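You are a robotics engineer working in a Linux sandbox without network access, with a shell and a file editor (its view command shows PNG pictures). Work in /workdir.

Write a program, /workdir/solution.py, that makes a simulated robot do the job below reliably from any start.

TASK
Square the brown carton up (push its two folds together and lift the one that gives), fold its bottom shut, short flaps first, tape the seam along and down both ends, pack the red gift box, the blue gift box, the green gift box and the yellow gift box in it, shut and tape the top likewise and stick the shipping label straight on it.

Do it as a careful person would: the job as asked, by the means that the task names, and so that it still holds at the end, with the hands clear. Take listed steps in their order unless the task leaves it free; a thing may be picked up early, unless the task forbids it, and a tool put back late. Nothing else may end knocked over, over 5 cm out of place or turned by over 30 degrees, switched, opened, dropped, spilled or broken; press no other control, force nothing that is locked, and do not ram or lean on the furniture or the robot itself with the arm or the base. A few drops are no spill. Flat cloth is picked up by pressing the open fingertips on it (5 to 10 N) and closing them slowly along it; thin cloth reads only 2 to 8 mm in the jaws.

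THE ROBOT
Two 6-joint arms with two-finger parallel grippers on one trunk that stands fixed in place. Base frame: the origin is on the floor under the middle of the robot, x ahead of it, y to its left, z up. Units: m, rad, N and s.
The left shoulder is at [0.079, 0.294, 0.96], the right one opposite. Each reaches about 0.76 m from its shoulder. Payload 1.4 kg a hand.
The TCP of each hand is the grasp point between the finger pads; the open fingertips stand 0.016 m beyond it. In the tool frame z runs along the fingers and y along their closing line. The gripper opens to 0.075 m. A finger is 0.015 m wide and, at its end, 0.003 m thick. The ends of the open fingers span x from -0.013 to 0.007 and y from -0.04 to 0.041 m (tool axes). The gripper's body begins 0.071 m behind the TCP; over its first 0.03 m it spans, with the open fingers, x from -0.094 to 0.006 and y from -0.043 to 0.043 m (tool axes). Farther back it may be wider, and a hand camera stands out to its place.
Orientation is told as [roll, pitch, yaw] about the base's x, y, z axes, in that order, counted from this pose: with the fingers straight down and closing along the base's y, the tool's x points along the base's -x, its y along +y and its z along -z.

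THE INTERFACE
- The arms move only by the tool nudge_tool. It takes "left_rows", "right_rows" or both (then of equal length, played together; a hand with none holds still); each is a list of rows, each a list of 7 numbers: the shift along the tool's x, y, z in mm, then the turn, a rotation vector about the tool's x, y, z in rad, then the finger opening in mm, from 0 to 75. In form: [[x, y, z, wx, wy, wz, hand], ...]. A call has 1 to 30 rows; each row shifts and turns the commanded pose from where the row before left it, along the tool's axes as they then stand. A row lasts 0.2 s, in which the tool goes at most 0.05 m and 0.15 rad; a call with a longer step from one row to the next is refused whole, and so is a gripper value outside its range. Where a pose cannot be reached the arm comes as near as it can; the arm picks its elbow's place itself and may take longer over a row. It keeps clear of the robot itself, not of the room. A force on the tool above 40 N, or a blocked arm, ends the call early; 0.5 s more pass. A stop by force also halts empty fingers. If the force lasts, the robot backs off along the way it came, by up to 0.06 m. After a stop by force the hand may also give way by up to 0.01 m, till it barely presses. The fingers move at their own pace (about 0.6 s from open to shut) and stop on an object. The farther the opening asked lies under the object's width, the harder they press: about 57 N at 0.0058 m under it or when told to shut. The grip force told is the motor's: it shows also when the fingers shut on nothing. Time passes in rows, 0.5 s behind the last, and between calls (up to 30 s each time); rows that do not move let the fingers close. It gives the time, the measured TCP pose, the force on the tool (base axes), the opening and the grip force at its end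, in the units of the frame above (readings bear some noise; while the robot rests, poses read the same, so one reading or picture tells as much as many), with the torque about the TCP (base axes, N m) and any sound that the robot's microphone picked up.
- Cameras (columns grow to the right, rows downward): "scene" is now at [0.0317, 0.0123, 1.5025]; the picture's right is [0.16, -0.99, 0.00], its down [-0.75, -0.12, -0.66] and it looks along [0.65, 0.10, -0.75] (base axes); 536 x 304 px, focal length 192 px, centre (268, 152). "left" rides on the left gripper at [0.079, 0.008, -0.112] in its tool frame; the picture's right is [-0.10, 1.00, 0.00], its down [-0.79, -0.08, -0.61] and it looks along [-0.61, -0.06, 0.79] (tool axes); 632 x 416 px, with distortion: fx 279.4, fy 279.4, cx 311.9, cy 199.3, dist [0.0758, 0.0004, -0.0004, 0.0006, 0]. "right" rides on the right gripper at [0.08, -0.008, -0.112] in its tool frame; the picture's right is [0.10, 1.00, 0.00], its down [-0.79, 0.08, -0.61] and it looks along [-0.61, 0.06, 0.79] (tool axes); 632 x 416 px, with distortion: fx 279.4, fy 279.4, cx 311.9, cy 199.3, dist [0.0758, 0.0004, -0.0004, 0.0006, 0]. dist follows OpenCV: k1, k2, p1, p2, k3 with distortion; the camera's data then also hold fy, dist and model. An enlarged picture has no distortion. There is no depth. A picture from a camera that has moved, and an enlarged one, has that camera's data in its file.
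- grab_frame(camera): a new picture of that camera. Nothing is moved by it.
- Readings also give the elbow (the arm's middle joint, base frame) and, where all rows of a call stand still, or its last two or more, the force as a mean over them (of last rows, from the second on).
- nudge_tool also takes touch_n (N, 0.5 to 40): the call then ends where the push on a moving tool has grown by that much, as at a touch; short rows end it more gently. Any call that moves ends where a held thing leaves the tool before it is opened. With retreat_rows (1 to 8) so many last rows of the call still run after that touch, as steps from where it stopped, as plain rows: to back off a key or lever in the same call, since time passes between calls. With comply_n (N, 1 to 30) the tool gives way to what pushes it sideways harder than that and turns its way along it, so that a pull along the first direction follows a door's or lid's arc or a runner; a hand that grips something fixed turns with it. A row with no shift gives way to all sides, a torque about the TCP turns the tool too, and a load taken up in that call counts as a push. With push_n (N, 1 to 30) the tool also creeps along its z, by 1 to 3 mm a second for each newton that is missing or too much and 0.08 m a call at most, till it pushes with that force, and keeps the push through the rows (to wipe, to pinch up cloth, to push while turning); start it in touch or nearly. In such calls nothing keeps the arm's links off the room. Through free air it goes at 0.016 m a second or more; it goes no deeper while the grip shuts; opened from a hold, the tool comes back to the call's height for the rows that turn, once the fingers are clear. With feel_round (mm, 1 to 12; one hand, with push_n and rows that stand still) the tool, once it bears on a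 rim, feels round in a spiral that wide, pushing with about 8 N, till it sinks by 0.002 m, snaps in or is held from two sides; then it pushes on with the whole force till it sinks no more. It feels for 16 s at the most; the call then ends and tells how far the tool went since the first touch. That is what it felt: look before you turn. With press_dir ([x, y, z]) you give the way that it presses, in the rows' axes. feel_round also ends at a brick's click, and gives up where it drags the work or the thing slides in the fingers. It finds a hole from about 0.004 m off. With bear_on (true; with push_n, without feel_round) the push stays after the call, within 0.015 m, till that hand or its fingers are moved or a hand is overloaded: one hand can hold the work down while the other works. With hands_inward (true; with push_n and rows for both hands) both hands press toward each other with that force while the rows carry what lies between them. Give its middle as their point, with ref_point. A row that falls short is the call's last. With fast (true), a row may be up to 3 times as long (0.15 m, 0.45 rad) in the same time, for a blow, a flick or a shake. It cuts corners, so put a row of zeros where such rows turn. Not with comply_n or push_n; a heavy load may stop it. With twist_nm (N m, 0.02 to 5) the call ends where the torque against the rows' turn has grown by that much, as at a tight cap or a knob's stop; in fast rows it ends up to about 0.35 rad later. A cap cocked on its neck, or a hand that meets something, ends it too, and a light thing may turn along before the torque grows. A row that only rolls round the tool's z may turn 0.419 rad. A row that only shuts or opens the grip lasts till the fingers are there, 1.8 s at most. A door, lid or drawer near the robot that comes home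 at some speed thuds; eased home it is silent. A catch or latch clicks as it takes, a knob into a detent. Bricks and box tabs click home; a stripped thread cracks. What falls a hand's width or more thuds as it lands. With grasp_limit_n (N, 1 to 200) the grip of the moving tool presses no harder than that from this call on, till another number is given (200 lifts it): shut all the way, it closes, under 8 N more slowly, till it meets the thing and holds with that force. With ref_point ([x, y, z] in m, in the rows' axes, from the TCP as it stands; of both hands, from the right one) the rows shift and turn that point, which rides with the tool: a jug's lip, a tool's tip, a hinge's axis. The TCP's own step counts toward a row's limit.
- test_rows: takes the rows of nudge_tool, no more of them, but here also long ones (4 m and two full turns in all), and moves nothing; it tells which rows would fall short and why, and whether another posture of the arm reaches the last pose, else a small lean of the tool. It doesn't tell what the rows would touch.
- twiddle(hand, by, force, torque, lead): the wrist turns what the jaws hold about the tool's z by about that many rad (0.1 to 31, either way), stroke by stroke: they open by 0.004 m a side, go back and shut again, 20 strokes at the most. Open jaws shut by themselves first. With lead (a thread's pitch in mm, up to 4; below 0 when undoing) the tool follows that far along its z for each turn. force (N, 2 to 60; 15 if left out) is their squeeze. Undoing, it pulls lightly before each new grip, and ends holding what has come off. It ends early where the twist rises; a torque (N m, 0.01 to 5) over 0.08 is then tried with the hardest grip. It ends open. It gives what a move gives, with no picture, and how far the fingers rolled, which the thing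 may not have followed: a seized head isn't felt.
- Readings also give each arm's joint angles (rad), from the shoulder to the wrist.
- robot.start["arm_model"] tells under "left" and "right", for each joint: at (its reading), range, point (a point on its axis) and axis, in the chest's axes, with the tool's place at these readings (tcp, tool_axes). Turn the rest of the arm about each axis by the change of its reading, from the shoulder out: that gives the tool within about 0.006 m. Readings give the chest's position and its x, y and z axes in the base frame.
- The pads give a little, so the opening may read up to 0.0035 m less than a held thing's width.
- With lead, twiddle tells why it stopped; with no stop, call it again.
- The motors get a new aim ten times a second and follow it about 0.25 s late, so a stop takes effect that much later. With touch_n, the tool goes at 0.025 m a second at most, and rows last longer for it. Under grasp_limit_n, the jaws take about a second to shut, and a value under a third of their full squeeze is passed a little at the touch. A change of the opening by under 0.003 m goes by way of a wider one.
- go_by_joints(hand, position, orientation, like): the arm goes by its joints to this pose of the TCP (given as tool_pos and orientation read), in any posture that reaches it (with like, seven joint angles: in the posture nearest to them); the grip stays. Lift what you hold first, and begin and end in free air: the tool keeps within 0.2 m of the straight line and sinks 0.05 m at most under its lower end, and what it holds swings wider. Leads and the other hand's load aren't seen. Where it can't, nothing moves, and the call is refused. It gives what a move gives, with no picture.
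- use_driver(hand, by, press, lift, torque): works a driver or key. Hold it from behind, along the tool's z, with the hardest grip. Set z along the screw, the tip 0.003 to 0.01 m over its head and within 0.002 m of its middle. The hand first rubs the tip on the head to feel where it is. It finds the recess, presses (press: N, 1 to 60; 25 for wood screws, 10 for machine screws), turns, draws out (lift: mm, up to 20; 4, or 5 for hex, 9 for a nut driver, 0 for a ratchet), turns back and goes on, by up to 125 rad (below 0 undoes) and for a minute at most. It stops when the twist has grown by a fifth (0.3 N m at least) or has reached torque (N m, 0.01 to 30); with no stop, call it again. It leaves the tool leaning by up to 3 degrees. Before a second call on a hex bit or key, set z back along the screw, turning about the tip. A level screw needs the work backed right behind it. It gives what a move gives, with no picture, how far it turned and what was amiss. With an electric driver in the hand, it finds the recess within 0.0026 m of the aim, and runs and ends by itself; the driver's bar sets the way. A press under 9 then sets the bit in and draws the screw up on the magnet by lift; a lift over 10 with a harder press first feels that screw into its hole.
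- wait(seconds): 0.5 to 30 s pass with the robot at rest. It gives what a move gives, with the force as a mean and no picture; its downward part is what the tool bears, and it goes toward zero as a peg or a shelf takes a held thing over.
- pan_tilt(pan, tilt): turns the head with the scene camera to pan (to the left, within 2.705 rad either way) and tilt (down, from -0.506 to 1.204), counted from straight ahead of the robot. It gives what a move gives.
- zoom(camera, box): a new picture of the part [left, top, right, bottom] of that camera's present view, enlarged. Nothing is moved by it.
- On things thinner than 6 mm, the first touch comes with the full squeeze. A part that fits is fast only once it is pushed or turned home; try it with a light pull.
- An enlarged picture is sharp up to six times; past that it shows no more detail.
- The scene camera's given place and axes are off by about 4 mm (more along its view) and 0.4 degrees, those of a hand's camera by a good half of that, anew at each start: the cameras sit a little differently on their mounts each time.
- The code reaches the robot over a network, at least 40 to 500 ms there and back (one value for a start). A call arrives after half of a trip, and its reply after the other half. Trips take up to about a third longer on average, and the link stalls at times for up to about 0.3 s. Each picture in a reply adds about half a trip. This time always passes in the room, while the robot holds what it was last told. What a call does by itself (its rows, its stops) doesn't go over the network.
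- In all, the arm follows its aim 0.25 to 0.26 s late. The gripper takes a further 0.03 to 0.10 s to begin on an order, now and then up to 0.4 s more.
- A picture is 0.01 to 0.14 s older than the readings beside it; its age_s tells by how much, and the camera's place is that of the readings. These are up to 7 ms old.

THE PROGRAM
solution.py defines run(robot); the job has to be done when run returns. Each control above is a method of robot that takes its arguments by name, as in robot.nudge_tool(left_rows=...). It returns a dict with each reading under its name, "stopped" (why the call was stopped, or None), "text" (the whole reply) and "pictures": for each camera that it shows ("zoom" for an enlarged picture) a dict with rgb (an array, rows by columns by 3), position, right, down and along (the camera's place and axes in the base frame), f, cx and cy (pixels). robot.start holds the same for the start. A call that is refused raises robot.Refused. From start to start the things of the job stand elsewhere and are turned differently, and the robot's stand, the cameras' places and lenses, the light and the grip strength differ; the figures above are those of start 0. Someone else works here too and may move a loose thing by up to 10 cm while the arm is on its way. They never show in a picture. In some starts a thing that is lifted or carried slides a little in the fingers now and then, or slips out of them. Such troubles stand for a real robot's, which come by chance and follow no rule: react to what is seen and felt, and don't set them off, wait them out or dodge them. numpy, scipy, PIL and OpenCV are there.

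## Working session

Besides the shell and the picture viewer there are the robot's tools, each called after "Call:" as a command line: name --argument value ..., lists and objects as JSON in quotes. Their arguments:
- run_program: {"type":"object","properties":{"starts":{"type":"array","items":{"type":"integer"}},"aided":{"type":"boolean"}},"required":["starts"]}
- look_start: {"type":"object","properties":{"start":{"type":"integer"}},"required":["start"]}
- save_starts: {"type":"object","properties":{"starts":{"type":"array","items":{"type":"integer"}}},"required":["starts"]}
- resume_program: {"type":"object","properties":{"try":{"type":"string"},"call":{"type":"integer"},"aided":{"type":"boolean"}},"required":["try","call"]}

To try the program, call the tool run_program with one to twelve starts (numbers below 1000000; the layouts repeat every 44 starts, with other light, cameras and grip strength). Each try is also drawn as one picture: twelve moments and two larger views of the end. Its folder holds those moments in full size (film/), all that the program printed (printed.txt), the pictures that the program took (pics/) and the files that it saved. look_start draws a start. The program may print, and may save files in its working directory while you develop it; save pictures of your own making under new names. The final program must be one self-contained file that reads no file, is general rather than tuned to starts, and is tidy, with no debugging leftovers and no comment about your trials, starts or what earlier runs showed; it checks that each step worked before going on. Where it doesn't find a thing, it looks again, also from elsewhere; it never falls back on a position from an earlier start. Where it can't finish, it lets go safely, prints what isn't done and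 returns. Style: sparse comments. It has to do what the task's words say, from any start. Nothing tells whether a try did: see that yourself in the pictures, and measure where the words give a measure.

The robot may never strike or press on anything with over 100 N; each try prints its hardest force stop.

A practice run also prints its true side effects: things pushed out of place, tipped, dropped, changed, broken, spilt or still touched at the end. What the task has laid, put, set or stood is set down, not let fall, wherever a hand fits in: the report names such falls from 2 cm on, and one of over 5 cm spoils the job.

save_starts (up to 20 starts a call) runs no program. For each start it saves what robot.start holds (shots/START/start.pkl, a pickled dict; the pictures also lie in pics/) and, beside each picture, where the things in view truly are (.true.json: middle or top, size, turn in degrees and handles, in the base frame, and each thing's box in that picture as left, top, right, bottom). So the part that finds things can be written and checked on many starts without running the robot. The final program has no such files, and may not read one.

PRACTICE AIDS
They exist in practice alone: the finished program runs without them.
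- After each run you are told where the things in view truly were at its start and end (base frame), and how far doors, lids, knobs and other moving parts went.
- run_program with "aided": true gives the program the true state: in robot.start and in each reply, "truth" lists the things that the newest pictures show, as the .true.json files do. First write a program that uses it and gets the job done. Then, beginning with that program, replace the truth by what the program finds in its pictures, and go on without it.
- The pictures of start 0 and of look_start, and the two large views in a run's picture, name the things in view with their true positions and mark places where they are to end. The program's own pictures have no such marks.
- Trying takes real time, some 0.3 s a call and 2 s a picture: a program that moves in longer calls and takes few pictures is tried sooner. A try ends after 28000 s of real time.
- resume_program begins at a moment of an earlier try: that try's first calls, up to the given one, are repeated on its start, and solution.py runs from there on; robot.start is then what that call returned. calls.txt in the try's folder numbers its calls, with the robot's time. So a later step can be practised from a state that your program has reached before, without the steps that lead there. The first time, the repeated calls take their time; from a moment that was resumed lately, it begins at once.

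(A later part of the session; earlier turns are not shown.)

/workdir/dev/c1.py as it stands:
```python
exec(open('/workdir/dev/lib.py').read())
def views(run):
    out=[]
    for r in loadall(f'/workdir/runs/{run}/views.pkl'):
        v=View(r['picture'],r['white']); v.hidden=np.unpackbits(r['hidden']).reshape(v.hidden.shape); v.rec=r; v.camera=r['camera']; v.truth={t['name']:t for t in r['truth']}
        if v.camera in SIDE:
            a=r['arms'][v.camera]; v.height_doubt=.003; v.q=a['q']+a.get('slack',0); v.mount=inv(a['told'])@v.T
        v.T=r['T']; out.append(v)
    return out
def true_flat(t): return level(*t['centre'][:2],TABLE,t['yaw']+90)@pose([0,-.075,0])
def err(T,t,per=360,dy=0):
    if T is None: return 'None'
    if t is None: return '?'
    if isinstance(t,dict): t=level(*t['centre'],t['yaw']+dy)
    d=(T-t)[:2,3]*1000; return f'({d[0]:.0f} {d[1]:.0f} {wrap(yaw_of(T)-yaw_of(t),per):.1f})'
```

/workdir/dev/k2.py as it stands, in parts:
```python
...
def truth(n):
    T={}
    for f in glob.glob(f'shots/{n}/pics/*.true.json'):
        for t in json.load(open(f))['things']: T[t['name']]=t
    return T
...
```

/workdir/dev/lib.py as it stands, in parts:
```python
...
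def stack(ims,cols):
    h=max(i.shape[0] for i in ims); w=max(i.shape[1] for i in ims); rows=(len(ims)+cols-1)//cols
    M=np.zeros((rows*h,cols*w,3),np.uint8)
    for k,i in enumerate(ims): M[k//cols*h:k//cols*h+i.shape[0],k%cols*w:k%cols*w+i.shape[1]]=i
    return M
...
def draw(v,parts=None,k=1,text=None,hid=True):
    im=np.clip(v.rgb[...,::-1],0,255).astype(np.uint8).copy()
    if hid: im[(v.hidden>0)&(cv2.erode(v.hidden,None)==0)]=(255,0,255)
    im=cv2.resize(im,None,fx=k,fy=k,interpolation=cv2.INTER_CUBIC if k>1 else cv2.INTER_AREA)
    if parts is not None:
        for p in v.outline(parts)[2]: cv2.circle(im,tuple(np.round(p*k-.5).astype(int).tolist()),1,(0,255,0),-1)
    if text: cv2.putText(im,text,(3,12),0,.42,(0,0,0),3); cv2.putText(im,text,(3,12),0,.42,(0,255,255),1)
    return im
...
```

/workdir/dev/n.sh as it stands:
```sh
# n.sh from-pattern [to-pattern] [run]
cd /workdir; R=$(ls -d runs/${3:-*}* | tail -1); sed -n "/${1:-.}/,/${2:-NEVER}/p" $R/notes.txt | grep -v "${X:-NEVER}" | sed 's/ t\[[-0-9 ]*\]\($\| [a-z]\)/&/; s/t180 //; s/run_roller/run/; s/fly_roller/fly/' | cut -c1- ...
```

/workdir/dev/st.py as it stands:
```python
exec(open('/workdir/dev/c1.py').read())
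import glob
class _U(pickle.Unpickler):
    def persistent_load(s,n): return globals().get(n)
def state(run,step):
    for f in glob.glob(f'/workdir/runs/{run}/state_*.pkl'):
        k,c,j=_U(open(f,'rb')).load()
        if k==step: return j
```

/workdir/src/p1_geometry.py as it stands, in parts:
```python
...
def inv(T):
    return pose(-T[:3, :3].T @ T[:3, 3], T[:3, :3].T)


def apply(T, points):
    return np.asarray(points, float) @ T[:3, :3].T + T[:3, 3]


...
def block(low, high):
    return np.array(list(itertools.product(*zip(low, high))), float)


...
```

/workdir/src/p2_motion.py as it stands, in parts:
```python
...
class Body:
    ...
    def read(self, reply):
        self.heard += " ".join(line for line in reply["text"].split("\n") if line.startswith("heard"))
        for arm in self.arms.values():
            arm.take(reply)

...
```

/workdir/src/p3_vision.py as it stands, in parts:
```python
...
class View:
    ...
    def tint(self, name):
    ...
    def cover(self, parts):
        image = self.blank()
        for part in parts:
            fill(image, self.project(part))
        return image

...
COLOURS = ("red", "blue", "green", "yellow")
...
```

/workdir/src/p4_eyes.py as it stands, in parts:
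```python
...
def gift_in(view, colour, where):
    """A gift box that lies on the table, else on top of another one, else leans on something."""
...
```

Call:
run_program --starts '[33,38,31,44,45,47,62,68,36,35]' --aided true

```text
start 33: the program ran to its end; ended at 1179 s after 556 calls; force stops 0; side effects: none; picture: runs/065_start33/film.png
truly, at the start (base frame, m): brown carton middle [0.339, 0.154, 0.742], turned -91.0 degrees; red gift box middle [0.527, 0.391, 0.756], turned 82.0 degrees; brown carton inside top [0.3, 0.155, 0.818], turned -91.0 degrees; blue gift box middle [0.379, 0.434, 0.756], turned -174.0 degrees; green gift box middle [0.266, 0.473, 0.756], turned -82.0 degrees; yellow gift box middle [0.536, 0.264, 0.756], turned 11.0 degrees; shipping label middle [0.58, -0.27, 0.815], turned -90.0 degrees; brown carton back bottom flap middle [0.252, 0.006, 0.751], turned to 0.0 degrees (shut 90.0, open 0.0); brown carton back wall middle [0.336, 0.004, 0.751], turned to 178.0 degrees (shut 90.0, open 0.0); brown carton back top flap middle [0.419, 0.002, 0.751], turned to 0.0 degrees (shut 90.0, open 0.0); brown carton left bottom flap middle [0.26, 0.191, 0.748], turned to 0.0 degrees (shut 90.0, open 0.0); brown carton left wall middle [0.34, 0.189, 0.748], turned to 2.0 degrees (shut 90.0, open 0.0); brown carton front bottom flap middle [0.255, 0.156, 0.742], turned to 0.0 degrees (shut 90.0, open 0.0); brown carton left top flap middle [0.42, 0.187, 0.748], turned to 0.0 degrees (shut 90.0, open 0.0); brown carton front top flap middle [0.423, 0.152, 0.742], turned to 0.0 degrees (shut 90.0, open 0.0); red tape gun middle [0.384, -0.381, 0.769], turned 10.0 degrees
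truly, at the end (base frame, m): brown carton middle [0.377, 0.079, 0.787], turned 21.0 degrees; yellow gift box middle [0.417, 0.049, 0.762], turned 111.0 degrees; shipping label middle [0.41, -0.015, 0.835], turned -68.0 degrees; red tape gun middle [0.385, -0.383, 0.769], turned 10.0 degrees
truly, parts that move: brown carton back bottom flap turns from 90 (shut) to 0 (open) degrees: 0 at the start, 0 to 90.3 on the way, 90 at the end; brown carton back wall turns from 90 (shut) to 0 (open) degrees: 178 at the start, 45 to 178 on the way, 89.5 at the end; brown carton back top flap turns from 90 (shut) to 0 (open) degrees: 0 at the start, -1.6 to 90.3 on the way, 90.2 at the end; brown carton left bottom flap turns from 90 (shut) to 0 (open) degrees: 0 at the start, 0 to 139.9 on the way, 89.7 at the end; brown carton left wall turns from 90 (shut) to 0 (open) degrees: 2 at the start, 2 to 135 on the way, 90.5 at the end; brown carton front bottom flap turns from 90 (shut) to 0 (open) degrees: 0 at the start, -0.3 to 90.3 on the way, 90 at the end; brown carton left top flap turns from 90 (shut) to 0 (open) degrees: 0 at the start, -1.5 to 119.8 on the way, 89.9 at the end; brown carton front top flap turns from 90 (shut) to 0 (open) degrees: 0 at the start, -2.2 to 90.3 on the way, 90.2 at the end

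start 38: the program ran to its end; ended at 1234 s after 589 calls; force stops 0; side effects: none; picture: runs/065_start38/film.png
truly, at the start (base frame, m): brown carton middle [0.345, 0.019, 0.742], turned -66.0 degrees; red gift box middle [0.352, 0.437, 0.756], turned -2.0 degrees; brown carton inside top [0.309, 0.003, 0.818], turned -66.0 degrees; blue gift box middle [0.33, 0.324, 0.756], turned 124.0 degrees; green gift box middle [0.472, 0.234, 0.756], turned -138.0 degrees; yellow gift box middle [0.526, 0.413, 0.756], turned 93.0 degrees; shipping label middle [0.622, -0.251, 0.815], turned -78.0 degrees; brown carton left bottom flap middle [0.258, 0.018, 0.748], turned to 0.0 degrees (shut 90.0, open 0.0); brown carton front bottom flap middle [0.269, -0.016, 0.742], turned to 0.0 degrees (shut 90.0, open 0.0); brown carton left wall middle [0.331, 0.051, 0.748], turned to 2.0 degrees (shut 90.0, open 0.0); brown carton back bottom flap middle [0.331, -0.152, 0.751], turned to 0.0 degrees (shut 90.0, open 0.0); brown carton left top flap middle [0.404, 0.084, 0.748], turned to 0.0 degrees (shut 90.0, open 0.0); brown carton back wall middle [0.408, -0.117, 0.751], turned to 178.0 degrees (shut 90.0, open 0.0); brown carton front top flap middle [0.422, 0.054, 0.742], turned to 0.0 degrees (shut 90.0, open 0.0); brown carton back top flap middle [0.484, -0.083, 0.751], turned to 0.0 degrees (shut 90.0, open 0.0)
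truly, at the end (base frame, m): brown carton middle [0.373, 0.079, 0.787], turned 21.0 degrees; yellow gift box middle [0.415, 0.046, 0.762], turned -70.0 degrees; shipping label middle [0.41, -0.021, 0.835], turned -70.0 degrees; red tape gun middle [0.471, -0.466, 0.769], turned 22.0 degrees
truly, parts that move: brown carton left bottom flap turns from 90 (shut) to 0 (open) degrees: 0 at the start, 0 to 129 on the way, 89.7 at the end; brown carton front bottom flap turns from 90 (shut) to 0 (open) degrees: 0 at the start, 0 to 90.3 on the way, 90 at the end; brown carton left wall turns from 90 (shut) to 0 (open) degrees: 2 at the start, 2 to 135 on the way, 87.5 at the end; brown carton back bottom flap turns from 90 (shut) to 0 (open) degrees: 0 at the start, 0 to 90.3 on the way, 90 at the end; brown carton left top flap turns from 90 (shut) to 0 (open) degrees: 0 at the start, -1.8 to 117.7 on the way, 89.9 at the end; brown carton back wall turns from 90 (shut) to 0 (open) degrees: 178 at the start, 45 to 178 on the way, 92.5 at the end; brown carton front top flap turns from 90 (shut) to 0 (open) degrees: 0 at the start, -3.1 to 90.3 on the way, 90.2 at the end; brown carton back top flap turns from 90 (shut) to 0 (open) degrees: 0 at the start, -1.4 to 90.3 on the way, 90.2 at the end

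start 31: the program ran to its end; ended at 1234 s after 635 calls; force stops 0; side effects: none; picture: runs/065_start31/film.png
truly, at the start (base frame, m): brown carton middle [0.334, -0.053, 0.742], turned -86.0 degrees; red gift box middle [0.536, -0.063, 0.756], turned -23.0 degrees; brown carton inside top [0.294, -0.056, 0.818], turned -86.0 degrees; blue gift box middle [0.541, 0.184, 0.756], turned 38.0 degrees; green gift box middle [0.462, 0.348, 0.756], turned -126.0 degrees; yellow gift box middle [0.4, 0.182, 0.756], turned 161.0 degrees; shipping label middle [0.62, -0.345, 0.815], turned -73.0 degrees; red tape gun middle [0.406, -0.508, 0.769], turned -1.0 degrees; brown carton right wall middle [0.348, -0.238, 0.744], turned to 2.0 degrees (shut 90.0, open 0.0); brown carton right bottom flap middle [0.268, -0.243, 0.744], turned to -0.0 degrees (shut 90.0, open 0.0); brown carton right top flap middle [0.428, -0.231, 0.744], turned to -0.0 degrees (shut 90.0, open 0.0); brown carton back wall middle [0.345, -0.202, 0.751], turned to 178.0 degrees (shut 90.0, open 0.0); brown carton back bottom flap middle [0.262, -0.209, 0.751], turned to 0.0 degrees (shut 90.0, open 0.0); brown carton back top flap middle [0.429, -0.196, 0.751], turned to 0.0 degrees (shut 90.0, open 0.0); label feeder middle [0.645, -0.337, 0.777], turned -73.0 degrees
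truly, at the end (base frame, m): brown carton middle [0.374, 0.068, 0.787], turned 21.0 degrees; yellow gift box middle [0.415, 0.037, 0.762], turned -67.0 degrees; shipping label middle [0.408, -0.028, 0.835], turned -70.0 degrees; red tape gun middle [0.406, -0.505, 0.769], turned -1.0 degrees
truly, parts that move: brown carton right wall turns from 90 (shut) to 0 (open) degrees: 2 at the start, 2 to 97.4 on the way, 87.5 at the end; brown carton right bottom flap turns from 90 (shut) to 0 (open) degrees: -0 at the start, -0 to 130.7 on the way, 89.7 at the end; brown carton right top flap turns from 90 (shut) to 0 (open) degrees: -0 at the start, -1 to 121.5 on the way, 89.9 at the end; brown carton back wall turns from 90 (shut) to 0 (open) degrees: 178 at the start, 45 to 178 on the way, 92.5 at the end; brown carton back bottom flap turns from 90 (shut) to 0 (open) degrees: 0 at the start, -1.5 to 90.3 on the way, 90 at the end; brown carton back top flap turns from 90 (shut) to 0 (open) degrees: 0 at the start, -1.5 to 90.3 on the way, 90.2 at the end; brown carton front bottom flap turns from 90 (shut) to 0 (open) degrees: 0 at the start, -1.4 to 90.3 on the way, 90 at the end; brown carton left wall turns from 90 (shut) to 0 (open) degrees: 2 at the start, 2 to 135 on the way, 87.5 at the end

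start 44: the program ran to its end; ended at 1180 s after 614 calls; force stops 1, the hardest at 40 N; side effects: none; picture: runs/065_start44/film.png
truly, at the start (base frame, m): brown carton middle [0.473, 0.026, 0.742], turned -83.0 degrees; red gift box middle [0.431, 0.24, 0.756], turned -108.0 degrees; brown carton inside top [0.433, 0.021, 0.818], turned -83.0 degrees; blue gift box middle [0.441, 0.378, 0.756], turned 86.0 degrees; green gift box middle [0.575, 0.186, 0.756], turned 89.0 degrees; yellow gift box middle [0.538, 0.314, 0.756], turned -4.0 degrees; shipping label middle [0.743, -0.279, 0.815], turned -99.0 degrees; brown carton front bottom flap middle [0.389, 0.016, 0.742], turned to 0.0 degrees (shut 90.0, open 0.0); brown carton back bottom flap middle [0.407, -0.133, 0.751], turned to 0.0 degrees (shut 90.0, open 0.0); brown carton left bottom flap middle [0.389, 0.052, 0.748], turned to 0.0 degrees (shut 90.0, open 0.0); brown carton back wall middle [0.49, -0.123, 0.751], turned to 178.0 degrees (shut 90.0, open 0.0); brown carton left wall middle [0.469, 0.061, 0.748], turned to 2.0 degrees (shut 90.0, open 0.0); brown carton front top flap middle [0.556, 0.036, 0.742], turned to 0.0 degrees (shut 90.0, open 0.0); brown carton left top flap middle [0.548, 0.07, 0.748], turned to 0.0 degrees (shut 90.0, open 0.0); brown carton back top flap middle [0.573, -0.113, 0.751], turned to 0.0 degrees (shut 90.0, open 0.0)
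truly, at the end (base frame, m): brown carton middle [0.384, 0.063, 0.787], turned 21.0 degrees; yellow gift box middle [0.429, 0.035, 0.763], turned 114.0 degrees; shipping label middle [0.424, -0.034, 0.835], turned -68.0 degrees
truly, parts that move: brown carton front bottom flap turns from 90 (shut) to 0 (open) degrees: 0 at the start, -0.3 to 90.3 on the way, 90 at the end; brown carton back bottom flap turns from 90 (shut) to 0 (open) degrees: 0 at the start, 0 to 90.3 on the way, 90 at the end; brown carton left bottom flap turns from 90 (shut) to 0 (open) degrees: 0 at the start, 0 to 136.3 on the way, 89.7 at the end; brown carton back wall turns from 90 (shut) to 0 (open) degrees: 178 at the start, 45 to 178 on the way, 90.7 at the end; brown carton left wall turns from 90 (shut) to 0 (open) degrees: 2 at the start, 2 to 135 on the way, 89.3 at the end; brown carton front top flap turns from 90 (shut) to 0 (open) degrees: 0 at the start, -1.5 to 89.6 on the way, 89.5 at the end; brown carton left top flap turns from 90 (shut) to 0 (open) degrees: 0 at the start, -0.6 to 121.4 on the way, 89.7 at the end; brown carton back top flap turns from 90 (shut) to 0 (open) degrees: 0 at the start, -1.4 to 90.3 on the way, 89.8 at the end
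Could not square the carton: a move was stopped (stopped in row 3 (left hand): the force on the tool passed its limit at 40 N (the readings are from after the stop); the commanded pose is now the measured one).

start 45: the program ran to its end; ended at 1219 s after 624 calls; force stops 0; side effects: none; picture: runs/065_start45/film.png
truly, at the start (base frame, m): brown carton middle [0.46, -0.015, 0.742], turned -90.0 degrees; red gift box middle [0.641, 0.076, 0.756], turned -118.0 degrees; brown carton inside top [0.42, -0.015, 0.818], turned -90.0 degrees; blue gift box middle [0.428, 0.309, 0.756], turned 133.0 degrees; green gift box middle [0.363, 0.186, 0.756], turned -14.0 degrees; yellow gift box middle [0.493, 0.156, 0.756], turned -106.0 degrees; shipping label middle [0.68, -0.37, 0.815], turned -90.0 degrees; brown carton back bottom flap middle [0.376, -0.165, 0.751], turned to 0.0 degrees (shut 90.0, open 0.0); brown carton front bottom flap middle [0.376, -0.015, 0.742], turned to 0.0 degrees (shut 90.0, open 0.0); brown carton left bottom flap middle [0.38, 0.02, 0.748], turned to 0.0 degrees (shut 90.0, open 0.0); brown carton back wall middle [0.46, -0.165, 0.751], turned to 178.0 degrees (shut 90.0, open 0.0); brown carton left wall middle [0.46, 0.02, 0.748], turned to 2.0 degrees (shut 90.0, open 0.0); brown carton left top flap middle [0.54, 0.02, 0.748], turned to 0.0 degrees (shut 90.0, open 0.0); brown carton back top flap middle [0.544, -0.165, 0.751], turned to 0.0 degrees (shut 90.0, open 0.0); brown carton front top flap middle [0.544, -0.015, 0.742], turned to 0.0 degrees (shut 90.0, open 0.0)
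truly, at the end (base frame, m): brown carton middle [0.375, 0.076, 0.787], turned 20.0 degrees; red gift box middle [0.36, -0.057, 0.763], turned 106.0 degrees; yellow gift box middle [0.416, 0.045, 0.762], turned 110.0 degrees; shipping label middle [0.416, -0.018, 0.835], turned -69.0 degrees
truly, parts that move: brown carton back bottom flap turns from 90 (shut) to 0 (open) degrees: 0 at the start, 0 to 90.3 on the way, 90 at the end; brown carton front bottom flap turns from 90 (shut) to 0 (open) degrees: 0 at the start, -0.6 to 90.3 on the way, 90 at the end; brown carton left bottom flap turns from 90 (shut) to 0 (open) degrees: 0 at the start, 0 to 133.2 on the way, 89.7 at the end; brown carton back wall turns from 90 (shut) to 0 (open) degrees: 178 at the start, 45 to 178 on the way, 91.9 at the end; brown carton left wall turns from 90 (shut) to 0 (open) degrees: 2 at the start, 2 to 135 on the way, 88.1 at the end; brown carton left top flap turns from 90 (shut) to 0 (open) degrees: 0 at the start, -2.6 to 124.5 on the way, 90 at the end; brown carton back top flap turns from 90 (shut) to 0 (open) degrees: 0 at the start, -1.5 to 90.3 on the way, 90.3 at the end; brown carton front top flap turns from 90 (shut) to 0 (open) degrees: 0 at the start, -3 to 90.3 on the way, 90.2 at the end

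start 47: the program ran to its end; ended at 1299 s after 585 calls; force stops 0; side effects: none; picture: runs/065_start47/film.png
truly, at the start (base frame, m): brown carton middle [0.51, -0.015, 0.742], turned -90.0 degrees; red gift box middle [0.39, 0.347, 0.756], turned -70.0 degrees; brown carton inside top [0.47, -0.015, 0.818], turned -90.0 degrees; blue gift box middle [0.49, 0.346, 0.756], turned -169.0 degrees; green gift box middle [0.702, 0.083, 0.756], turned 136.0 degrees; yellow gift box middle [0.57, 0.179, 0.756], turned -36.0 degrees; shipping label middle [0.73, -0.37, 0.815], turned -90.0 degrees; brown carton front bottom flap middle [0.426, -0.015, 0.742], turned to 0.0 degrees (shut 90.0, open 0.0); brown carton back bottom flap middle [0.426, -0.165, 0.751], turned to 0.0 degrees (shut 90.0, open 0.0); brown carton left bottom flap middle [0.43, 0.02, 0.748], turned to 0.0 degrees (shut 90.0, open 0.0); brown carton back wall middle [0.51, -0.165, 0.751], turned to 178.0 degrees (shut 90.0, open 0.0); brown carton left wall middle [0.51, 0.02, 0.748], turned to 2.0 degrees (shut 90.0, open 0.0); brown carton front top flap middle [0.594, -0.015, 0.742], turned to 0.0 degrees (shut 90.0, open 0.0); brown carton back top flap middle [0.594, -0.165, 0.751], turned to 0.0 degrees (shut 90.0, open 0.0); brown carton left top flap middle [0.59, 0.02, 0.748], turned to 0.0 degrees (shut 90.0, open 0.0)
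truly, at the end (base frame, m): brown carton middle [0.384, 0.073, 0.787], turned 22.0 degrees; red gift box middle [0.37, -0.058, 0.763], turned 109.0 degrees; brown carton inside top [0.412, 0.002, 0.748], turned 22.0 degrees; blue gift box middle [0.347, 0.01, 0.763], turned 113.0 degrees; green gift box middle [0.449, -0.019, 0.762], turned 110.0 degrees; yellow gift box middle [0.43, 0.462, 0.756], turned 89.0 degrees; shipping label middle [0.423, -0.022, 0.835], turned -69.0 degrees
truly, parts that move: brown carton front bottom flap turns from 90 (shut) to 0 (open) degrees: 0 at the start, 0 to 90.3 on the way, 90 at the end; brown carton back bottom flap turns from 90 (shut) to 0 (open) degrees: 0 at the start, 0 to 90.3 on the way, 90 at the end; brown carton left bottom flap turns from 90 (shut) to 0 (open) degrees: 0 at the start, 0 to 133.4 on the way, 89.7 at the end; brown carton back wall turns from 90 (shut) to 0 (open) degrees: 178 at the start, 45 to 178 on the way, 91.3 at the end; brown carton left wall turns from 90 (shut) to 0 (open) degrees: 2 at the start, 2 to 135 on the way, 88.7 at the end; brown carton front top flap turns from 90 (shut) to 0 (open) degrees: 0 at the start, -2.9 to 90.3 on the way, 90.2 at the end; brown carton back top flap turns from 90 (shut) to 0 (open) degrees: 0 at the start, -0.4 to 90.3 on the way, 90.2 at the end; brown carton left top flap turns from 90 (shut) to 0 (open) degrees: 0 at the start, -2.5 to 117.3 on the way, 89.9 at the end

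start 62: the program ran to its end; ended at 1245 s after 626 calls; force stops 0; side effects: none; picture: runs/065_start62/film.png
truly, at the start (base frame, m): brown carton middle [0.439, -0.081, 0.742], turned -66.0 degrees; red gift box middle [0.575, 0.373, 0.756], turned 149.0 degrees; brown carton inside top [0.403, -0.097, 0.818], turned -66.0 degrees; blue gift box middle [0.4, 0.245, 0.756], turned 33.0 degrees; green gift box middle [0.677, 0.068, 0.756], turned 125.0 degrees; yellow gift box middle [0.508, 0.123, 0.756], turned -36.0 degrees; brown carton left bottom flap middle [0.352, -0.081, 0.748], turned to 0.0 degrees (shut 90.0, open 0.0); brown carton front bottom flap middle [0.362, -0.115, 0.742], turned to 0.0 degrees (shut 90.0, open 0.0); brown carton left wall middle [0.425, -0.049, 0.748], turned to 2.0 degrees (shut 90.0, open 0.0); brown carton back bottom flap middle [0.423, -0.252, 0.751], turned to 0.0 degrees (shut 90.0, open 0.0); brown carton back wall middle [0.499, -0.219, 0.751], turned to 178.0 degrees (shut 90.0, open 0.0); brown carton left top flap middle [0.498, -0.017, 0.748], turned to 0.0 degrees (shut 90.0, open 0.0); brown carton front top flap middle [0.516, -0.048, 0.742], turned to 0.0 degrees (shut 90.0, open 0.0); brown carton back top flap middle [0.576, -0.185, 0.751], turned to 0.0 degrees (shut 90.0, open 0.0)
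truly, at the end (base frame, m): brown carton middle [0.375, 0.076, 0.787], turned 21.0 degrees; yellow gift box middle [0.414, 0.045, 0.762], turned 112.0 degrees; shipping label middle [0.409, -0.024, 0.835], turned -69.0 degrees
truly, parts that move: brown carton left bottom flap turns from 90 (shut) to 0 (open) degrees: 0 at the start, 0 to 131 on the way, 89.7 at the end; brown carton front bottom flap turns from 90 (shut) to 0 (open) degrees: 0 at the start, 0 to 90.3 on the way, 90 at the end; brown carton left wall turns from 90 (shut) to 0 (open) degrees: 2 at the start, 2 to 135 on the way, 88 at the end; brown carton back bottom flap turns from 90 (shut) to 0 (open) degrees: 0 at the start, 0 to 90.3 on the way, 90 at the end; brown carton back wall turns from 90 (shut) to 0 (open) degrees: 178 at the start, 45 to 178 on the way, 92 at the end; brown carton left top flap turns from 90 (shut) to 0 (open) degrees: 0 at the start, -2.4 to 114.8 on the way, 89.9 at the end; brown carton front top flap turns from 90 (shut) to 0 (open) degrees: 0 at the start, -2.5 to 90.3 on the way, 90.2 at the end; brown carton back top flap turns from 90 (shut) to 0 (open) degrees: 0 at the start, -1.4 to 90.3 on the way, 90.2 at the end

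start 68: the program ran to its end; ended at 1261 s after 629 calls; force stops 0; side effects: none; picture: runs/065_start68/film.png
truly, at the start (base frame, m): brown carton middle [0.343, 0.076, 0.742], turned -88.0 degrees; red gift box middle [0.282, 0.348, 0.756], turned 31.0 degrees; brown carton inside top [0.304, 0.074, 0.818], turned -88.0 degrees; blue gift box middle [0.411, 0.33, 0.756], turned -80.0 degrees; green gift box middle [0.527, 0.327, 0.756], turned 85.0 degrees; yellow gift box middle [0.508, 0.469, 0.756], turned -39.0 degrees; shipping label middle [0.556, -0.144, 0.815], turned -122.0 degrees; brown carton front bottom flap middle [0.26, 0.073, 0.742], turned to 0.0 degrees (shut 90.0, open 0.0); brown carton left bottom flap middle [0.262, 0.108, 0.748], turned to 0.0 degrees (shut 90.0, open 0.0); brown carton back bottom flap middle [0.264, -0.077, 0.751], turned to 0.0 degrees (shut 90.0, open 0.0); brown carton left wall middle [0.342, 0.111, 0.748], turned to 2.0 degrees (shut 90.0, open 0.0); brown carton back wall middle [0.348, -0.074, 0.751], turned to 178.0 degrees (shut 90.0, open 0.0); brown carton front top flap middle [0.427, 0.078, 0.742], turned to 0.0 degrees (shut 90.0, open 0.0); brown carton left top flap middle [0.422, 0.113, 0.748], turned to 0.0 degrees (shut 90.0, open 0.0); brown carton back top flap middle [0.432, -0.072, 0.751], turned to 0.0 degrees (shut 90.0, open 0.0); label feeder middle [0.578, -0.158, 0.777], turned -122.0 degrees
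truly, at the end (base frame, m): brown carton middle [0.342, 0.15, 0.787], turned 23.0 degrees; yellow gift box middle [0.383, 0.12, 0.762], turned 114.0 degrees; shipping label middle [0.384, 0.055, 0.835], turned -66.0 degrees; brown carton front top flap middle [0.357, 0.115, 0.833], turned to 90.2 degrees (shut 90.0, open 0.0); red tape gun middle [0.463, -0.355, 0.769], turned 11.0 degrees; brown carton right top flap middle [0.441, 0.109, 0.829], turned to 89.9 degrees (shut 90.0, open 0.0)
truly, parts that move: brown carton front bottom flap turns from 90 (shut) to 0 (open) degrees: 0 at the start, -0.4 to 90.3 on the way, 90 at the end; brown carton left bottom flap turns from 90 (shut) to 0 (open) degrees: 0 at the start, 0 to 138 on the way, 89.7 at the end; brown carton back bottom flap turns from 90 (shut) to 0 (open) degrees: 0 at the start, 0 to 90.3 on the way, 90 at the end; brown carton left wall turns from 90 (shut) to 0 (open) degrees: 2 at the start, 2 to 135 on the way, 88.9 at the end; brown carton back wall turns from 90 (shut) to 0 (open) degrees: 178 at the start, 45 to 178 on the way, 91.1 at the end; brown carton front top flap turns from 90 (shut) to 0 (open) degrees: 0 at the start, -2.4 to 90.3 on the way, 90.2 at the end; brown carton left top flap turns from 90 (shut) to 0 (open) degrees: 0 at the start, -1.9 to 117.3 on the way, 89.9 at the end; brown carton back top flap turns from 90 (shut) to 0 (open) degrees: 0 at the start, -1.4 to 90.3 on the way, 90.2 at the end

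start 36: the program ran to its end; ended at 1292 s after 637 calls; force stops 0; side effects: none; picture: runs/065_start36/film.png
truly, at the start (base frame, m): brown carton middle [0.373, 0.084, 0.742], turned -89.0 degrees; red gift box middle [0.542, 0.272, 0.756], turned 58.0 degrees; brown carton inside top [0.333, 0.084, 0.818], turned -89.0 degrees; blue gift box middle [0.44, 0.399, 0.756], turned 14.0 degrees; green gift box middle [0.624, 0.116, 0.756], turned -11.0 degrees; yellow gift box middle [0.63, 0.443, 0.756], turned 162.0 degrees; shipping label middle [0.66, -0.17, 0.815], turned -111.0 degrees; red tape gun middle [0.514, -0.376, 0.769], turned 16.0 degrees; brown carton left bottom flap middle [0.292, 0.118, 0.748], turned to 0.0 degrees (shut 90.0, open 0.0); brown carton left wall middle [0.372, 0.119, 0.748], turned to 2.0 degrees (shut 90.0, open 0.0); brown carton front bottom flap middle [0.289, 0.083, 0.742], turned to 0.0 degrees (shut 90.0, open 0.0); brown carton right bottom flap middle [0.297, -0.102, 0.744], turned to -0.0 degrees (shut 90.0, open 0.0); brown carton right wall middle [0.377, -0.101, 0.744], turned to 2.0 degrees (shut 90.0, open 0.0); brown carton left top flap middle [0.452, 0.121, 0.748], turned to 0.0 degrees (shut 90.0, open 0.0); brown carton back bottom flap middle [0.292, -0.067, 0.751], turned to 0.0 degrees (shut 90.0, open 0.0); brown carton front top flap middle [0.457, 0.086, 0.742], turned to 0.0 degrees (shut 90.0, open 0.0)
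truly, at the end (base frame, m): brown carton middle [0.357, 0.118, 0.787], turned 21.0 degrees; yellow gift box middle [0.396, 0.086, 0.762], turned -67.0 degrees; shipping label middle [0.392, 0.018, 0.835], turned -69.0 degrees; brown carton front top flap middle [0.371, 0.082, 0.833], turned to 90.2 degrees (shut 90.0, open 0.0)
truly, parts that move: brown carton left bottom flap turns from 90 (shut) to 0 (open) degrees: 0 at the start, 0 to 140.9 on the way, 89.7 at the end; brown carton left wall turns from 90 (shut) to 0 (open) degrees: 2 at the start, 2 to 135 on the way, 89.9 at the end; brown carton front bottom flap turns from 90 (shut) to 0 (open) degrees: 0 at the start, 0 to 90.4 on the way, 90 at the end; brown carton right bottom flap turns from 90 (shut) to 0 (open) degrees: -0 at the start, -0 to 127.9 on the way, 89.7 at the end; brown carton right wall turns from 90 (shut) to 0 (open) degrees: 2 at the start, 2 to 135 on the way, 89.9 at the end; brown carton left top flap turns from 90 (shut) to 0 (open) degrees: 0 at the start, -2.6 to 119.1 on the way, 89.9 at the end; brown carton back bottom flap turns from 90 (shut) to 0 (open) degrees: 0 at the start, 0 to 90.3 on the way, 90 at the end; brown carton front top flap turns from 90 (shut) to 0 (open) degrees: 0 at the start, -4 to 90.3 on the way, 90.2 at the end

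start 35: the program ran to its end; ended at 612 s after 337 calls; force stops 0; side effects: none; picture: runs/065_start35/film.png
truly, at the start (base frame, m): brown carton middle [0.421, 0.143, 0.742], turned -66.0 degrees; red gift box middle [0.371, 0.348, 0.756], turned -81.0 degrees; brown carton inside top [0.385, 0.127, 0.818], turned -66.0 degrees; blue gift box middle [0.349, 0.538, 0.756], turned 120.0 degrees; green gift box middle [0.628, 0.299, 0.756], turned 117.0 degrees; yellow gift box middle [0.476, 0.515, 0.756], turned -149.0 degrees; shipping label middle [0.686, -0.191, 0.815], turned -117.0 degrees; brown carton front bottom flap middle [0.345, 0.109, 0.742], turned to 0.0 degrees (shut 90.0, open 0.0); brown carton left bottom flap middle [0.334, 0.142, 0.748], turned to 0.0 degrees (shut 90.0, open 0.0); brown carton back bottom flap middle [0.405, -0.028, 0.751], turned to 0.0 degrees (shut 90.0, open 0.0); brown carton left wall middle [0.407, 0.175, 0.748], turned to 2.0 degrees (shut 90.0, open 0.0); brown carton back wall middle [0.482, 0.006, 0.751], turned to 178.0 degrees (shut 90.0, open 0.0); brown carton left top flap middle [0.48, 0.207, 0.748], turned to 0.0 degrees (shut 90.0, open 0.0); brown carton front top flap middle [0.498, 0.177, 0.742], turned to 0.0 degrees (shut 90.0, open 0.0); brown carton back top flap middle [0.559, 0.04, 0.751], turned to 0.0 degrees (shut 90.0, open 0.0); red tape gun middle [0.438, -0.276, 0.769], turned 5.0 degrees
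truly, at the end (base frame, m): brown carton middle [0.365, 0.07, 0.861], turned -172.0 degrees; red gift box middle [0.371, 0.348, 0.756], turned -81.0 degrees; brown carton inside top [0.376, -0.006, 0.901], turned -172.0 degrees; blue gift box middle [0.349, 0.538, 0.756], turned 120.0 degrees; green gift box middle [0.538, 0.43, 0.756], turned 29.0 degrees; yellow gift box middle [0.476, 0.515, 0.756], turned -149.0 degrees; shipping label middle [0.686, -0.191, 0.815], turned -117.0 degrees; brown carton back bottom flap middle [0.384, -0.051, 0.93], turned to 53.1 degrees (shut 90.0, open 0.0); brown carton front bottom flap middle [0.369, 0.04, 0.931], turned to 52.2 degrees (shut 90.0, open 0.0); red tape gun middle [0.426, -0.339, 0.767], turned -63.0 degrees; brown carton back wall middle [0.389, -0.081, 0.861], turned to 89.4 degrees (shut 90.0, open 0.0); brown carton right bottom flap middle [0.304, -0.016, 0.905], turned to 87.7 degrees (shut 90.0, open 0.0)
truly, parts that move: brown carton front bottom flap turns from 90 (shut) to 0 (open) degrees: 0 at the start, -0.2 to 88.9 on the way, 52.2 at the end; brown carton left bottom flap turns from 90 (shut) to 0 (open) degrees: 0 at the start, 0 to 132.4 on the way, 90 at the end; brown carton back bottom flap turns from 90 (shut) to 0 (open) degrees: 0 at the start, 0 to 90.3 on the way, 53.1 at the end; brown carton left wall turns from 90 (shut) to 0 (open) degrees: 2 at the start, 2 to 135 on the way, 88.9 at the end; brown carton back wall turns from 90 (shut) to 0 (open) degrees: 178 at the start, 45 to 178 on the way, 89.4 at the end; brown carton left top flap turns from 90 (shut) to 0 (open) degrees: 0 at the start, 0 to 0 on the way, 0 at the end; brown carton front top flap turns from 90 (shut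) to 0 (open) degrees: 0 at the start, -0.4 to 4.1 on the way, 0.2 at the end; brown carton back top flap turns from 90 (shut) to 0 (open) degrees: 0 at the start, -0.3 to 1 on the way, 1 at the end
Could not tape the bottom: the tape gun is not to be seen.
Could not tape the bottom: the tape gun is not to be seen.
Could not tape the bottom: the tape gun is not to be seen.
GAVE UP at 7
```

```bash
cd /workdir; W=140 bash dev/n.sh "== 14 " "== 15 " 065_start47 | sed 's/ B(.*//' ; W=170 bash dev/n.sh "== 7 " "FAILED" 065_start35| sed 's/ B([^)]*)[^a-z]*y[0-9]* w[0-9]* b\[[^]]*\]//'; cat > dev/c26.py <<'E'
exec(open('/workdir/dev/st.py').read())
V=[v for v in views('065_start47') if v.rec['by'].startswith('seen_in')]
W=views('065_start35'); k=max(i for i,v in enumerate(W) if v.camera=='right'); V+=W[k-2:k+3]
print([(v.rec['call'],v.rec['by']) for v in V]); print(W[k+2].truth.get('red tape gun'))
ims=[cv2.resize(draw(v,text=f"{v.rec['call']} {v.rec['by']}"),(536,330)) for v in V]
cv2.imwrite('/tmp/a.png',stack(ims,3))
E
rm -f /tmp/a.png; python3 dev/c26.py
```

```text
== 14 pack the yellow gift box @396 872s
 #397 park:946 l(343 359 1160) e(-2 -1 -4) F(1 -1 3) w75
   found yellow gift box (394 462 756) -1
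   box True (402 42 787) 88  (1 1 -1 -0) |
 #400 pick:1098 l(410 460 821) e(-5 -2 -8) F(-0 0 0) w75
 #402 pick:1105 l(413 462 785) e(-3 -2 -3) F(-1 -0 -1) w75
 #403 pick:1106 l(416 463 786) e(1 -1 -2) F(0 -1 -0) w75
 #404 pick:1106 l(416 463 786) e(1 -1 -2) F(0 0 0) w75
 #405 pick:1107 l(414 463 755) e(-1 -2 -3) F(-1 1 -0) w75
 #406 pick:1110 l(414 463 755) e(-2 -2 -3) F(-0 -1 1) w56
 #407 pick:1113 l(417 464 802) e(2 -1 -7) F(-0 1 -2) w57
   > stopped in row 2 (left hand): the held thing left the tool; the commanded pose is now the measured one
 #410 stow:1188 l(416 463 820) e(-2 -1 -0) F(-0 -0 0) w0 r(63 39 0)t0 b(58 -32 0)t0 g(-27 32 0)t4
 #412 stow:1204 l(402 51 950) e(-1 -2 -6) F(-5 4 -4) w75 r(63 39 0)t0 b(58 -31 0)t0 g(-27 32 0)t4
 #413 seen_inside:1208 l(400 44 949) e(-2 3 -4) F(-4 2 -0) w75
== 15 fold the top's short flaps @415 908s
== 7 tape the bottom @209 429s
   found tape gun (544 -370 769) 4
 #211 take_gun:1582 r(499 -388 824) e(-6 3 -5) F(1 -0 -0) w60
 #213 take_gun:1589 r(502 -392 792) e(-2 3 -3) F(2 -0 -1) w60
 #214 take_gun:1590 r(501 -394 747) e(-4 2 -3) F(0 0 -1) w60
 #215 take_gun:1591 r(501 -394 748) e(-3 2 -2) F(2 0 -0) w60
 #216 take_gun:1591 r(503 -394 749) e(-1 1 -1) F(2 -1 0) w60
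 #217 take_gun:1592 r(504 -394 750) e(-1 1 -1) F(1 0 0) w22
 #218 take_gun:1596 r(687 -413 865) e(-1 1 -5) F(-1 -0 -7) w22
   > stopped in row 3 (right hand): the held thing left the tool; the commanded pose is now the measured one
 #222 tape_seam:1807 r(510 -420 864) e(5 1 6) F(0 1 -1) w0
 #224 park:946 r(346 -359 1165) e(1 1 0) F(1 -1 -1) w0
FAILED tape the bottom Trouble('the tape gun is not to be seen') tape_seam:1805 take_gun:1580 find_gun:968 ff:2094 find:960
[(414, 'seen_inside:1209'), (210, 'find:950'), (212, 'take_gun:1583'), (223, 'check_hold:1647'), (225, 'find:950'), (227, 'face:883')]
{'name': 'red tape gun', 'centre': [0.426, -0.339, 0.767], 'size': [0.307, 0.125, 0.058], 'yaw': -63.0, 'tilt': 176, 'foot_top_z': [0.727, 0.808], 'handles': [[0.399, -0.248, 0.761]]}
```

View /tmp/a.png

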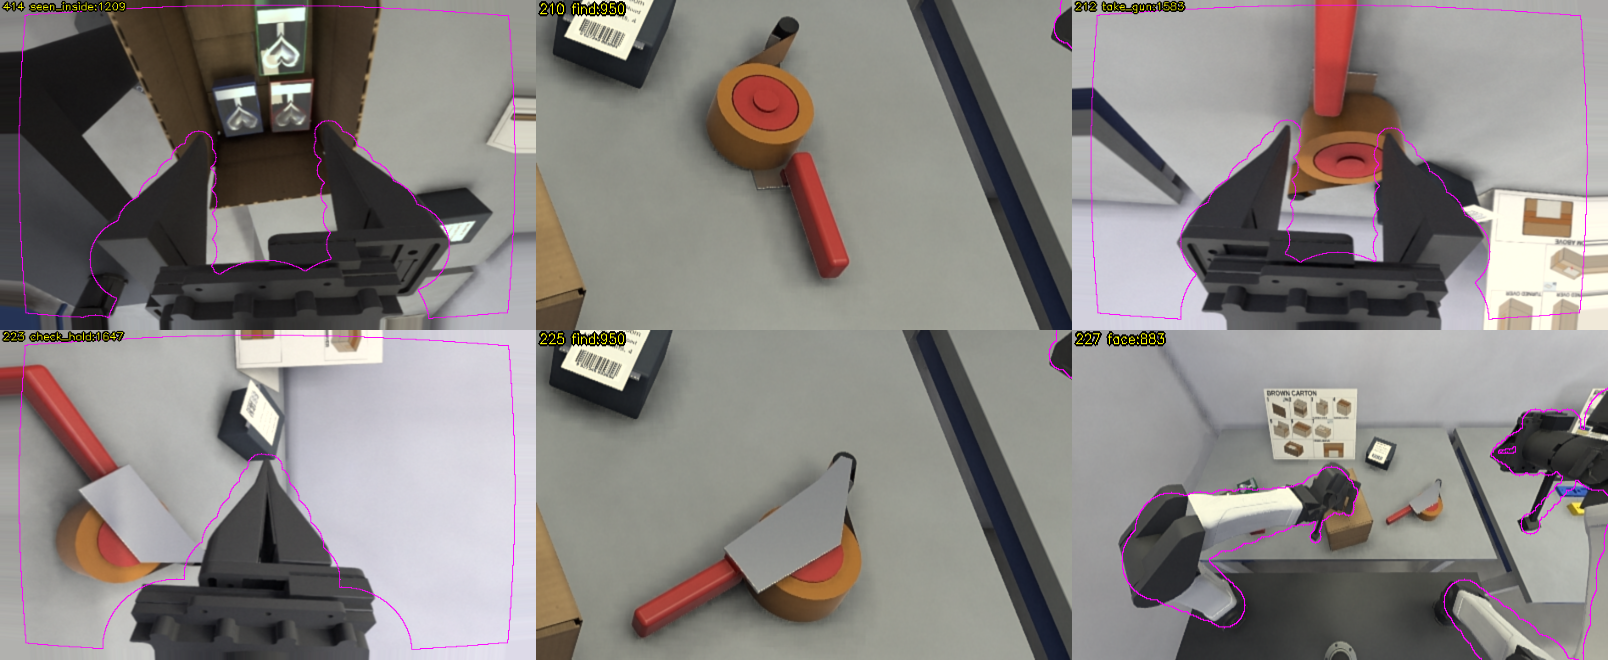

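```bash
cd /workdir; sed -n '110,216p' src/p1_geometry.py; cat > dev/c26.py <<'E'
exec(open('/workdir/dev/st.py').read())
v=[v for v in views('065_start47') if v.rec['by'].startswith('seen_in')][0]; j=state('065_start47',14)
inside = v.cover([apply(j.box, block((-0.105, -0.07, -0.02), (0.105, 0.07, 0.02)))])
for c in COLOURS:
    T=gift_in(v,c,lambda T:True)
    print(c,[int(np.sum(v.tint(m+c)&inside)) for m in ('','faint ','whole ','whole faint ')],T is not None and apply(inv(j.box),T[:3,3]))
E
python3 dev/c26.py
```

```text
def blend(A, B, s):
    return pose(A[:3, 3] + s * (B[:3, 3] - A[:3, 3]), A[:3, :3] @ turn(turn_of(A[:3, :3].T @ B[:3, :3]) * s))


def block(low, high):
    return np.array(list(itertools.product(*zip(low, high))), float)


def grid(xs, ys, z=0.0, count=15):
    return np.array([[x, y, z] for x in np.linspace(*xs, count) for y in np.linspace(*ys, count)])


def drum(x, y, radius, low, high):
    return np.array([[x + radius * cos(a), y + radius * sin(a), z] for a in range(0, 360, 15) for z in (low, high)])


def both(f):
    return {side: f(side) for side in SIDE}


# ---------------------------------------------------------------- kinematics

LIMITS = np.array([[-2.583, 3.019], [-1.535, 2.059], [0.45, 3.054], [-1.535, 1.535], [0.035, 3.106], [-2.059, 2.059]])
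SHOULDER = both(lambda side: vec(0.06, 0.3 * SIDE[side], 0.96))
FINGERTIP = vec(-0.003, 0, 0.016)


def tip(p, R):
    """The TCP pose that puts the fingertips at p."""
    return pose(p, R) @ pose(-FINGERTIP)


def resting(p, R, jaw=0):
    """The TCP pose with the fingertips over p and their lowest corner at its height."""
    return shifted(tip(p, R), abs(R[2, :2]) @ [0.01, 0.003 + jaw / 2000] * Z)


def joints_for(side, T):
    s = SIDE[side]
    wrist = apply(T, [-0.044, 0, -0.1663]) - SHOULDER[side]
    yaw = np.arctan2(wrist[1], wrist[0])
    M = turn(-yaw * Z) @ T[:3, :3] @ DOWN
    pitch, roll, spin = np.arctan2(M[0, 2], M[2, 2]), -np.arcsin(np.clip(M[1, 2], -1, 1)), np.arctan2(M[1, 0], M[1, 1])
    r = np.hypot(wrist[0], wrist[1]) - 0.02 + 0.074 * np.sin(pitch)
    h = wrist[2] + 0.074 * np.cos(pitch)
    d, a, b = np.hypot(r, h), 0.264, 0.2522
    bend = np.arccos(np.clip((d * d - a * a - b * b) / (2 * a * b), -1, 1))
    shoulder = np.arctan2(r, h) - np.arctan2(b * np.sin(bend), a + b * np.cos(bend))
    elbow = bend + 0.2402
    return vec(-s * yaw, shoulder, elbow, pitch + np.pi - shoulder - elbow, np.pi / 2 + s * roll, s * spin)


def links(side, q):
    """Frames of the upper arm, the forearm, the wrist and the TCP."""
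    s = SIDE[side]
    upper = pose(SHOULDER[side], turn(-s * q[0] * Z)) @ pose([0.02, 0, 0], turn(q[1] * Y))
    fore = upper @ pose([0, 0, 0.264], turn((q[2] - np.pi / 2) * Y))
    wrist = fore @ pose([0.245, 0, 0.06], turn((q[3] - np.pi / 2) * Y))
    hand = wrist @ pose([0, 0, -0.074], turn(s * (q[4] - np.pi / 2) * X) @ turn(s * q[5] * Z) @ DOWN)
    return upper, fore, wrist, hand @ pose([0.044, 0, 0.1663])


def fk(side, q):
    return links(side, q)[-1]


def jacobian(side, q):
    T = fk(side, q)
    changes = [(fk(side, q + d) - T) / 1e-5 for d in np.eye(6) * 1e-5]
    return np.array([np.r_[D[:3, 3], (D[:3, :3] @ T[:3, :3].T)[[2, 0, 1], [1, 2, 0]]] for D in changes]).T


def balls(T, *runs):
    """Rows of (x, y, z, radius) along straight runs, each given by its two ends and a count."""
    rows = np.concatenate([np.linspace(a, b, n) for a, b, n in runs]) / 1000
    return np.column_stack([apply(T, rows[:, :3]), rows[:, 3]])


def hand_balls(side, T, jaw):
    runs = [((-44, 0, -110, 34), (-44, 0, -200, 36), 4), ((-5, 0, -150, 9), (70, 8 * SIDE[side], -125, 9), 6),
            ((88, 8 * SIDE[side], -122, 16),) * 2 + (1,), ((-12, 0, -86, 20), (-76, 0, -86, 20), 3)]
    for s in (-1, 1):
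        y = s * jaw / 2
        runs += [((2, y + 2 * s, 11, 5), (-6, y + 13 * s, -62, 14), 6), ((-9, y + 2 * s, 11, 5), (-62, y + 9 * s, -62, 12), 7),
                 ((-12, 27 * s, -86, 20), (-76, 27 * s, -86, 20), 3)]
    return balls(T, *runs)


def arm_balls(side, T, jaw):
    upper, fore, wrist, _ = links(side, joints_for(side, T))
    return np.concatenate([hand_balls(side, T, jaw), balls(wrist, ((0, 0, 0, 42), (44, 0, -74, 46), 3)),
                           balls(fore, ((10, 0, 50, 46), (245, 0, 60, 36), 8)), balls(upper, ((0, 0, 0, 48), (0, 0, 264, 48), 7))])


def gap(a, b):
    return np.min(norm(a[:, None, :3] - b[:, :3], axis=-1) - a[:, 3:] - b[:, 3])


def room(spheres, blocks):
    """The least distance from spheres or points to blocks."""
    least = 1.0
    for corners in blocks:
        edges = corners[[4, 2, 1]] - corners[0]
        size = norm(edges, axis=1)
        d = abs((spheres[:, :3] - corners.mean(0)) @ (edges.T / size)) - size / 2
        least = min(least, np.min(norm(np.maximum(d, 0), axis=1) + np.minimum(d.max(1), 0) - spheres[:, 3:].sum(1)))
    return least
red [306, 600, 2211, 3305] [-0.074  -0.0462 -0.0321]
blue [63, 416, 83, 898] False
green [392, 898, 1633, 5479] [ 0.0267 -0.0357 -0.0316]
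yellow [322, 342, 2979, 6218] [ 0.0262 -0.0355 -0.0307]
```

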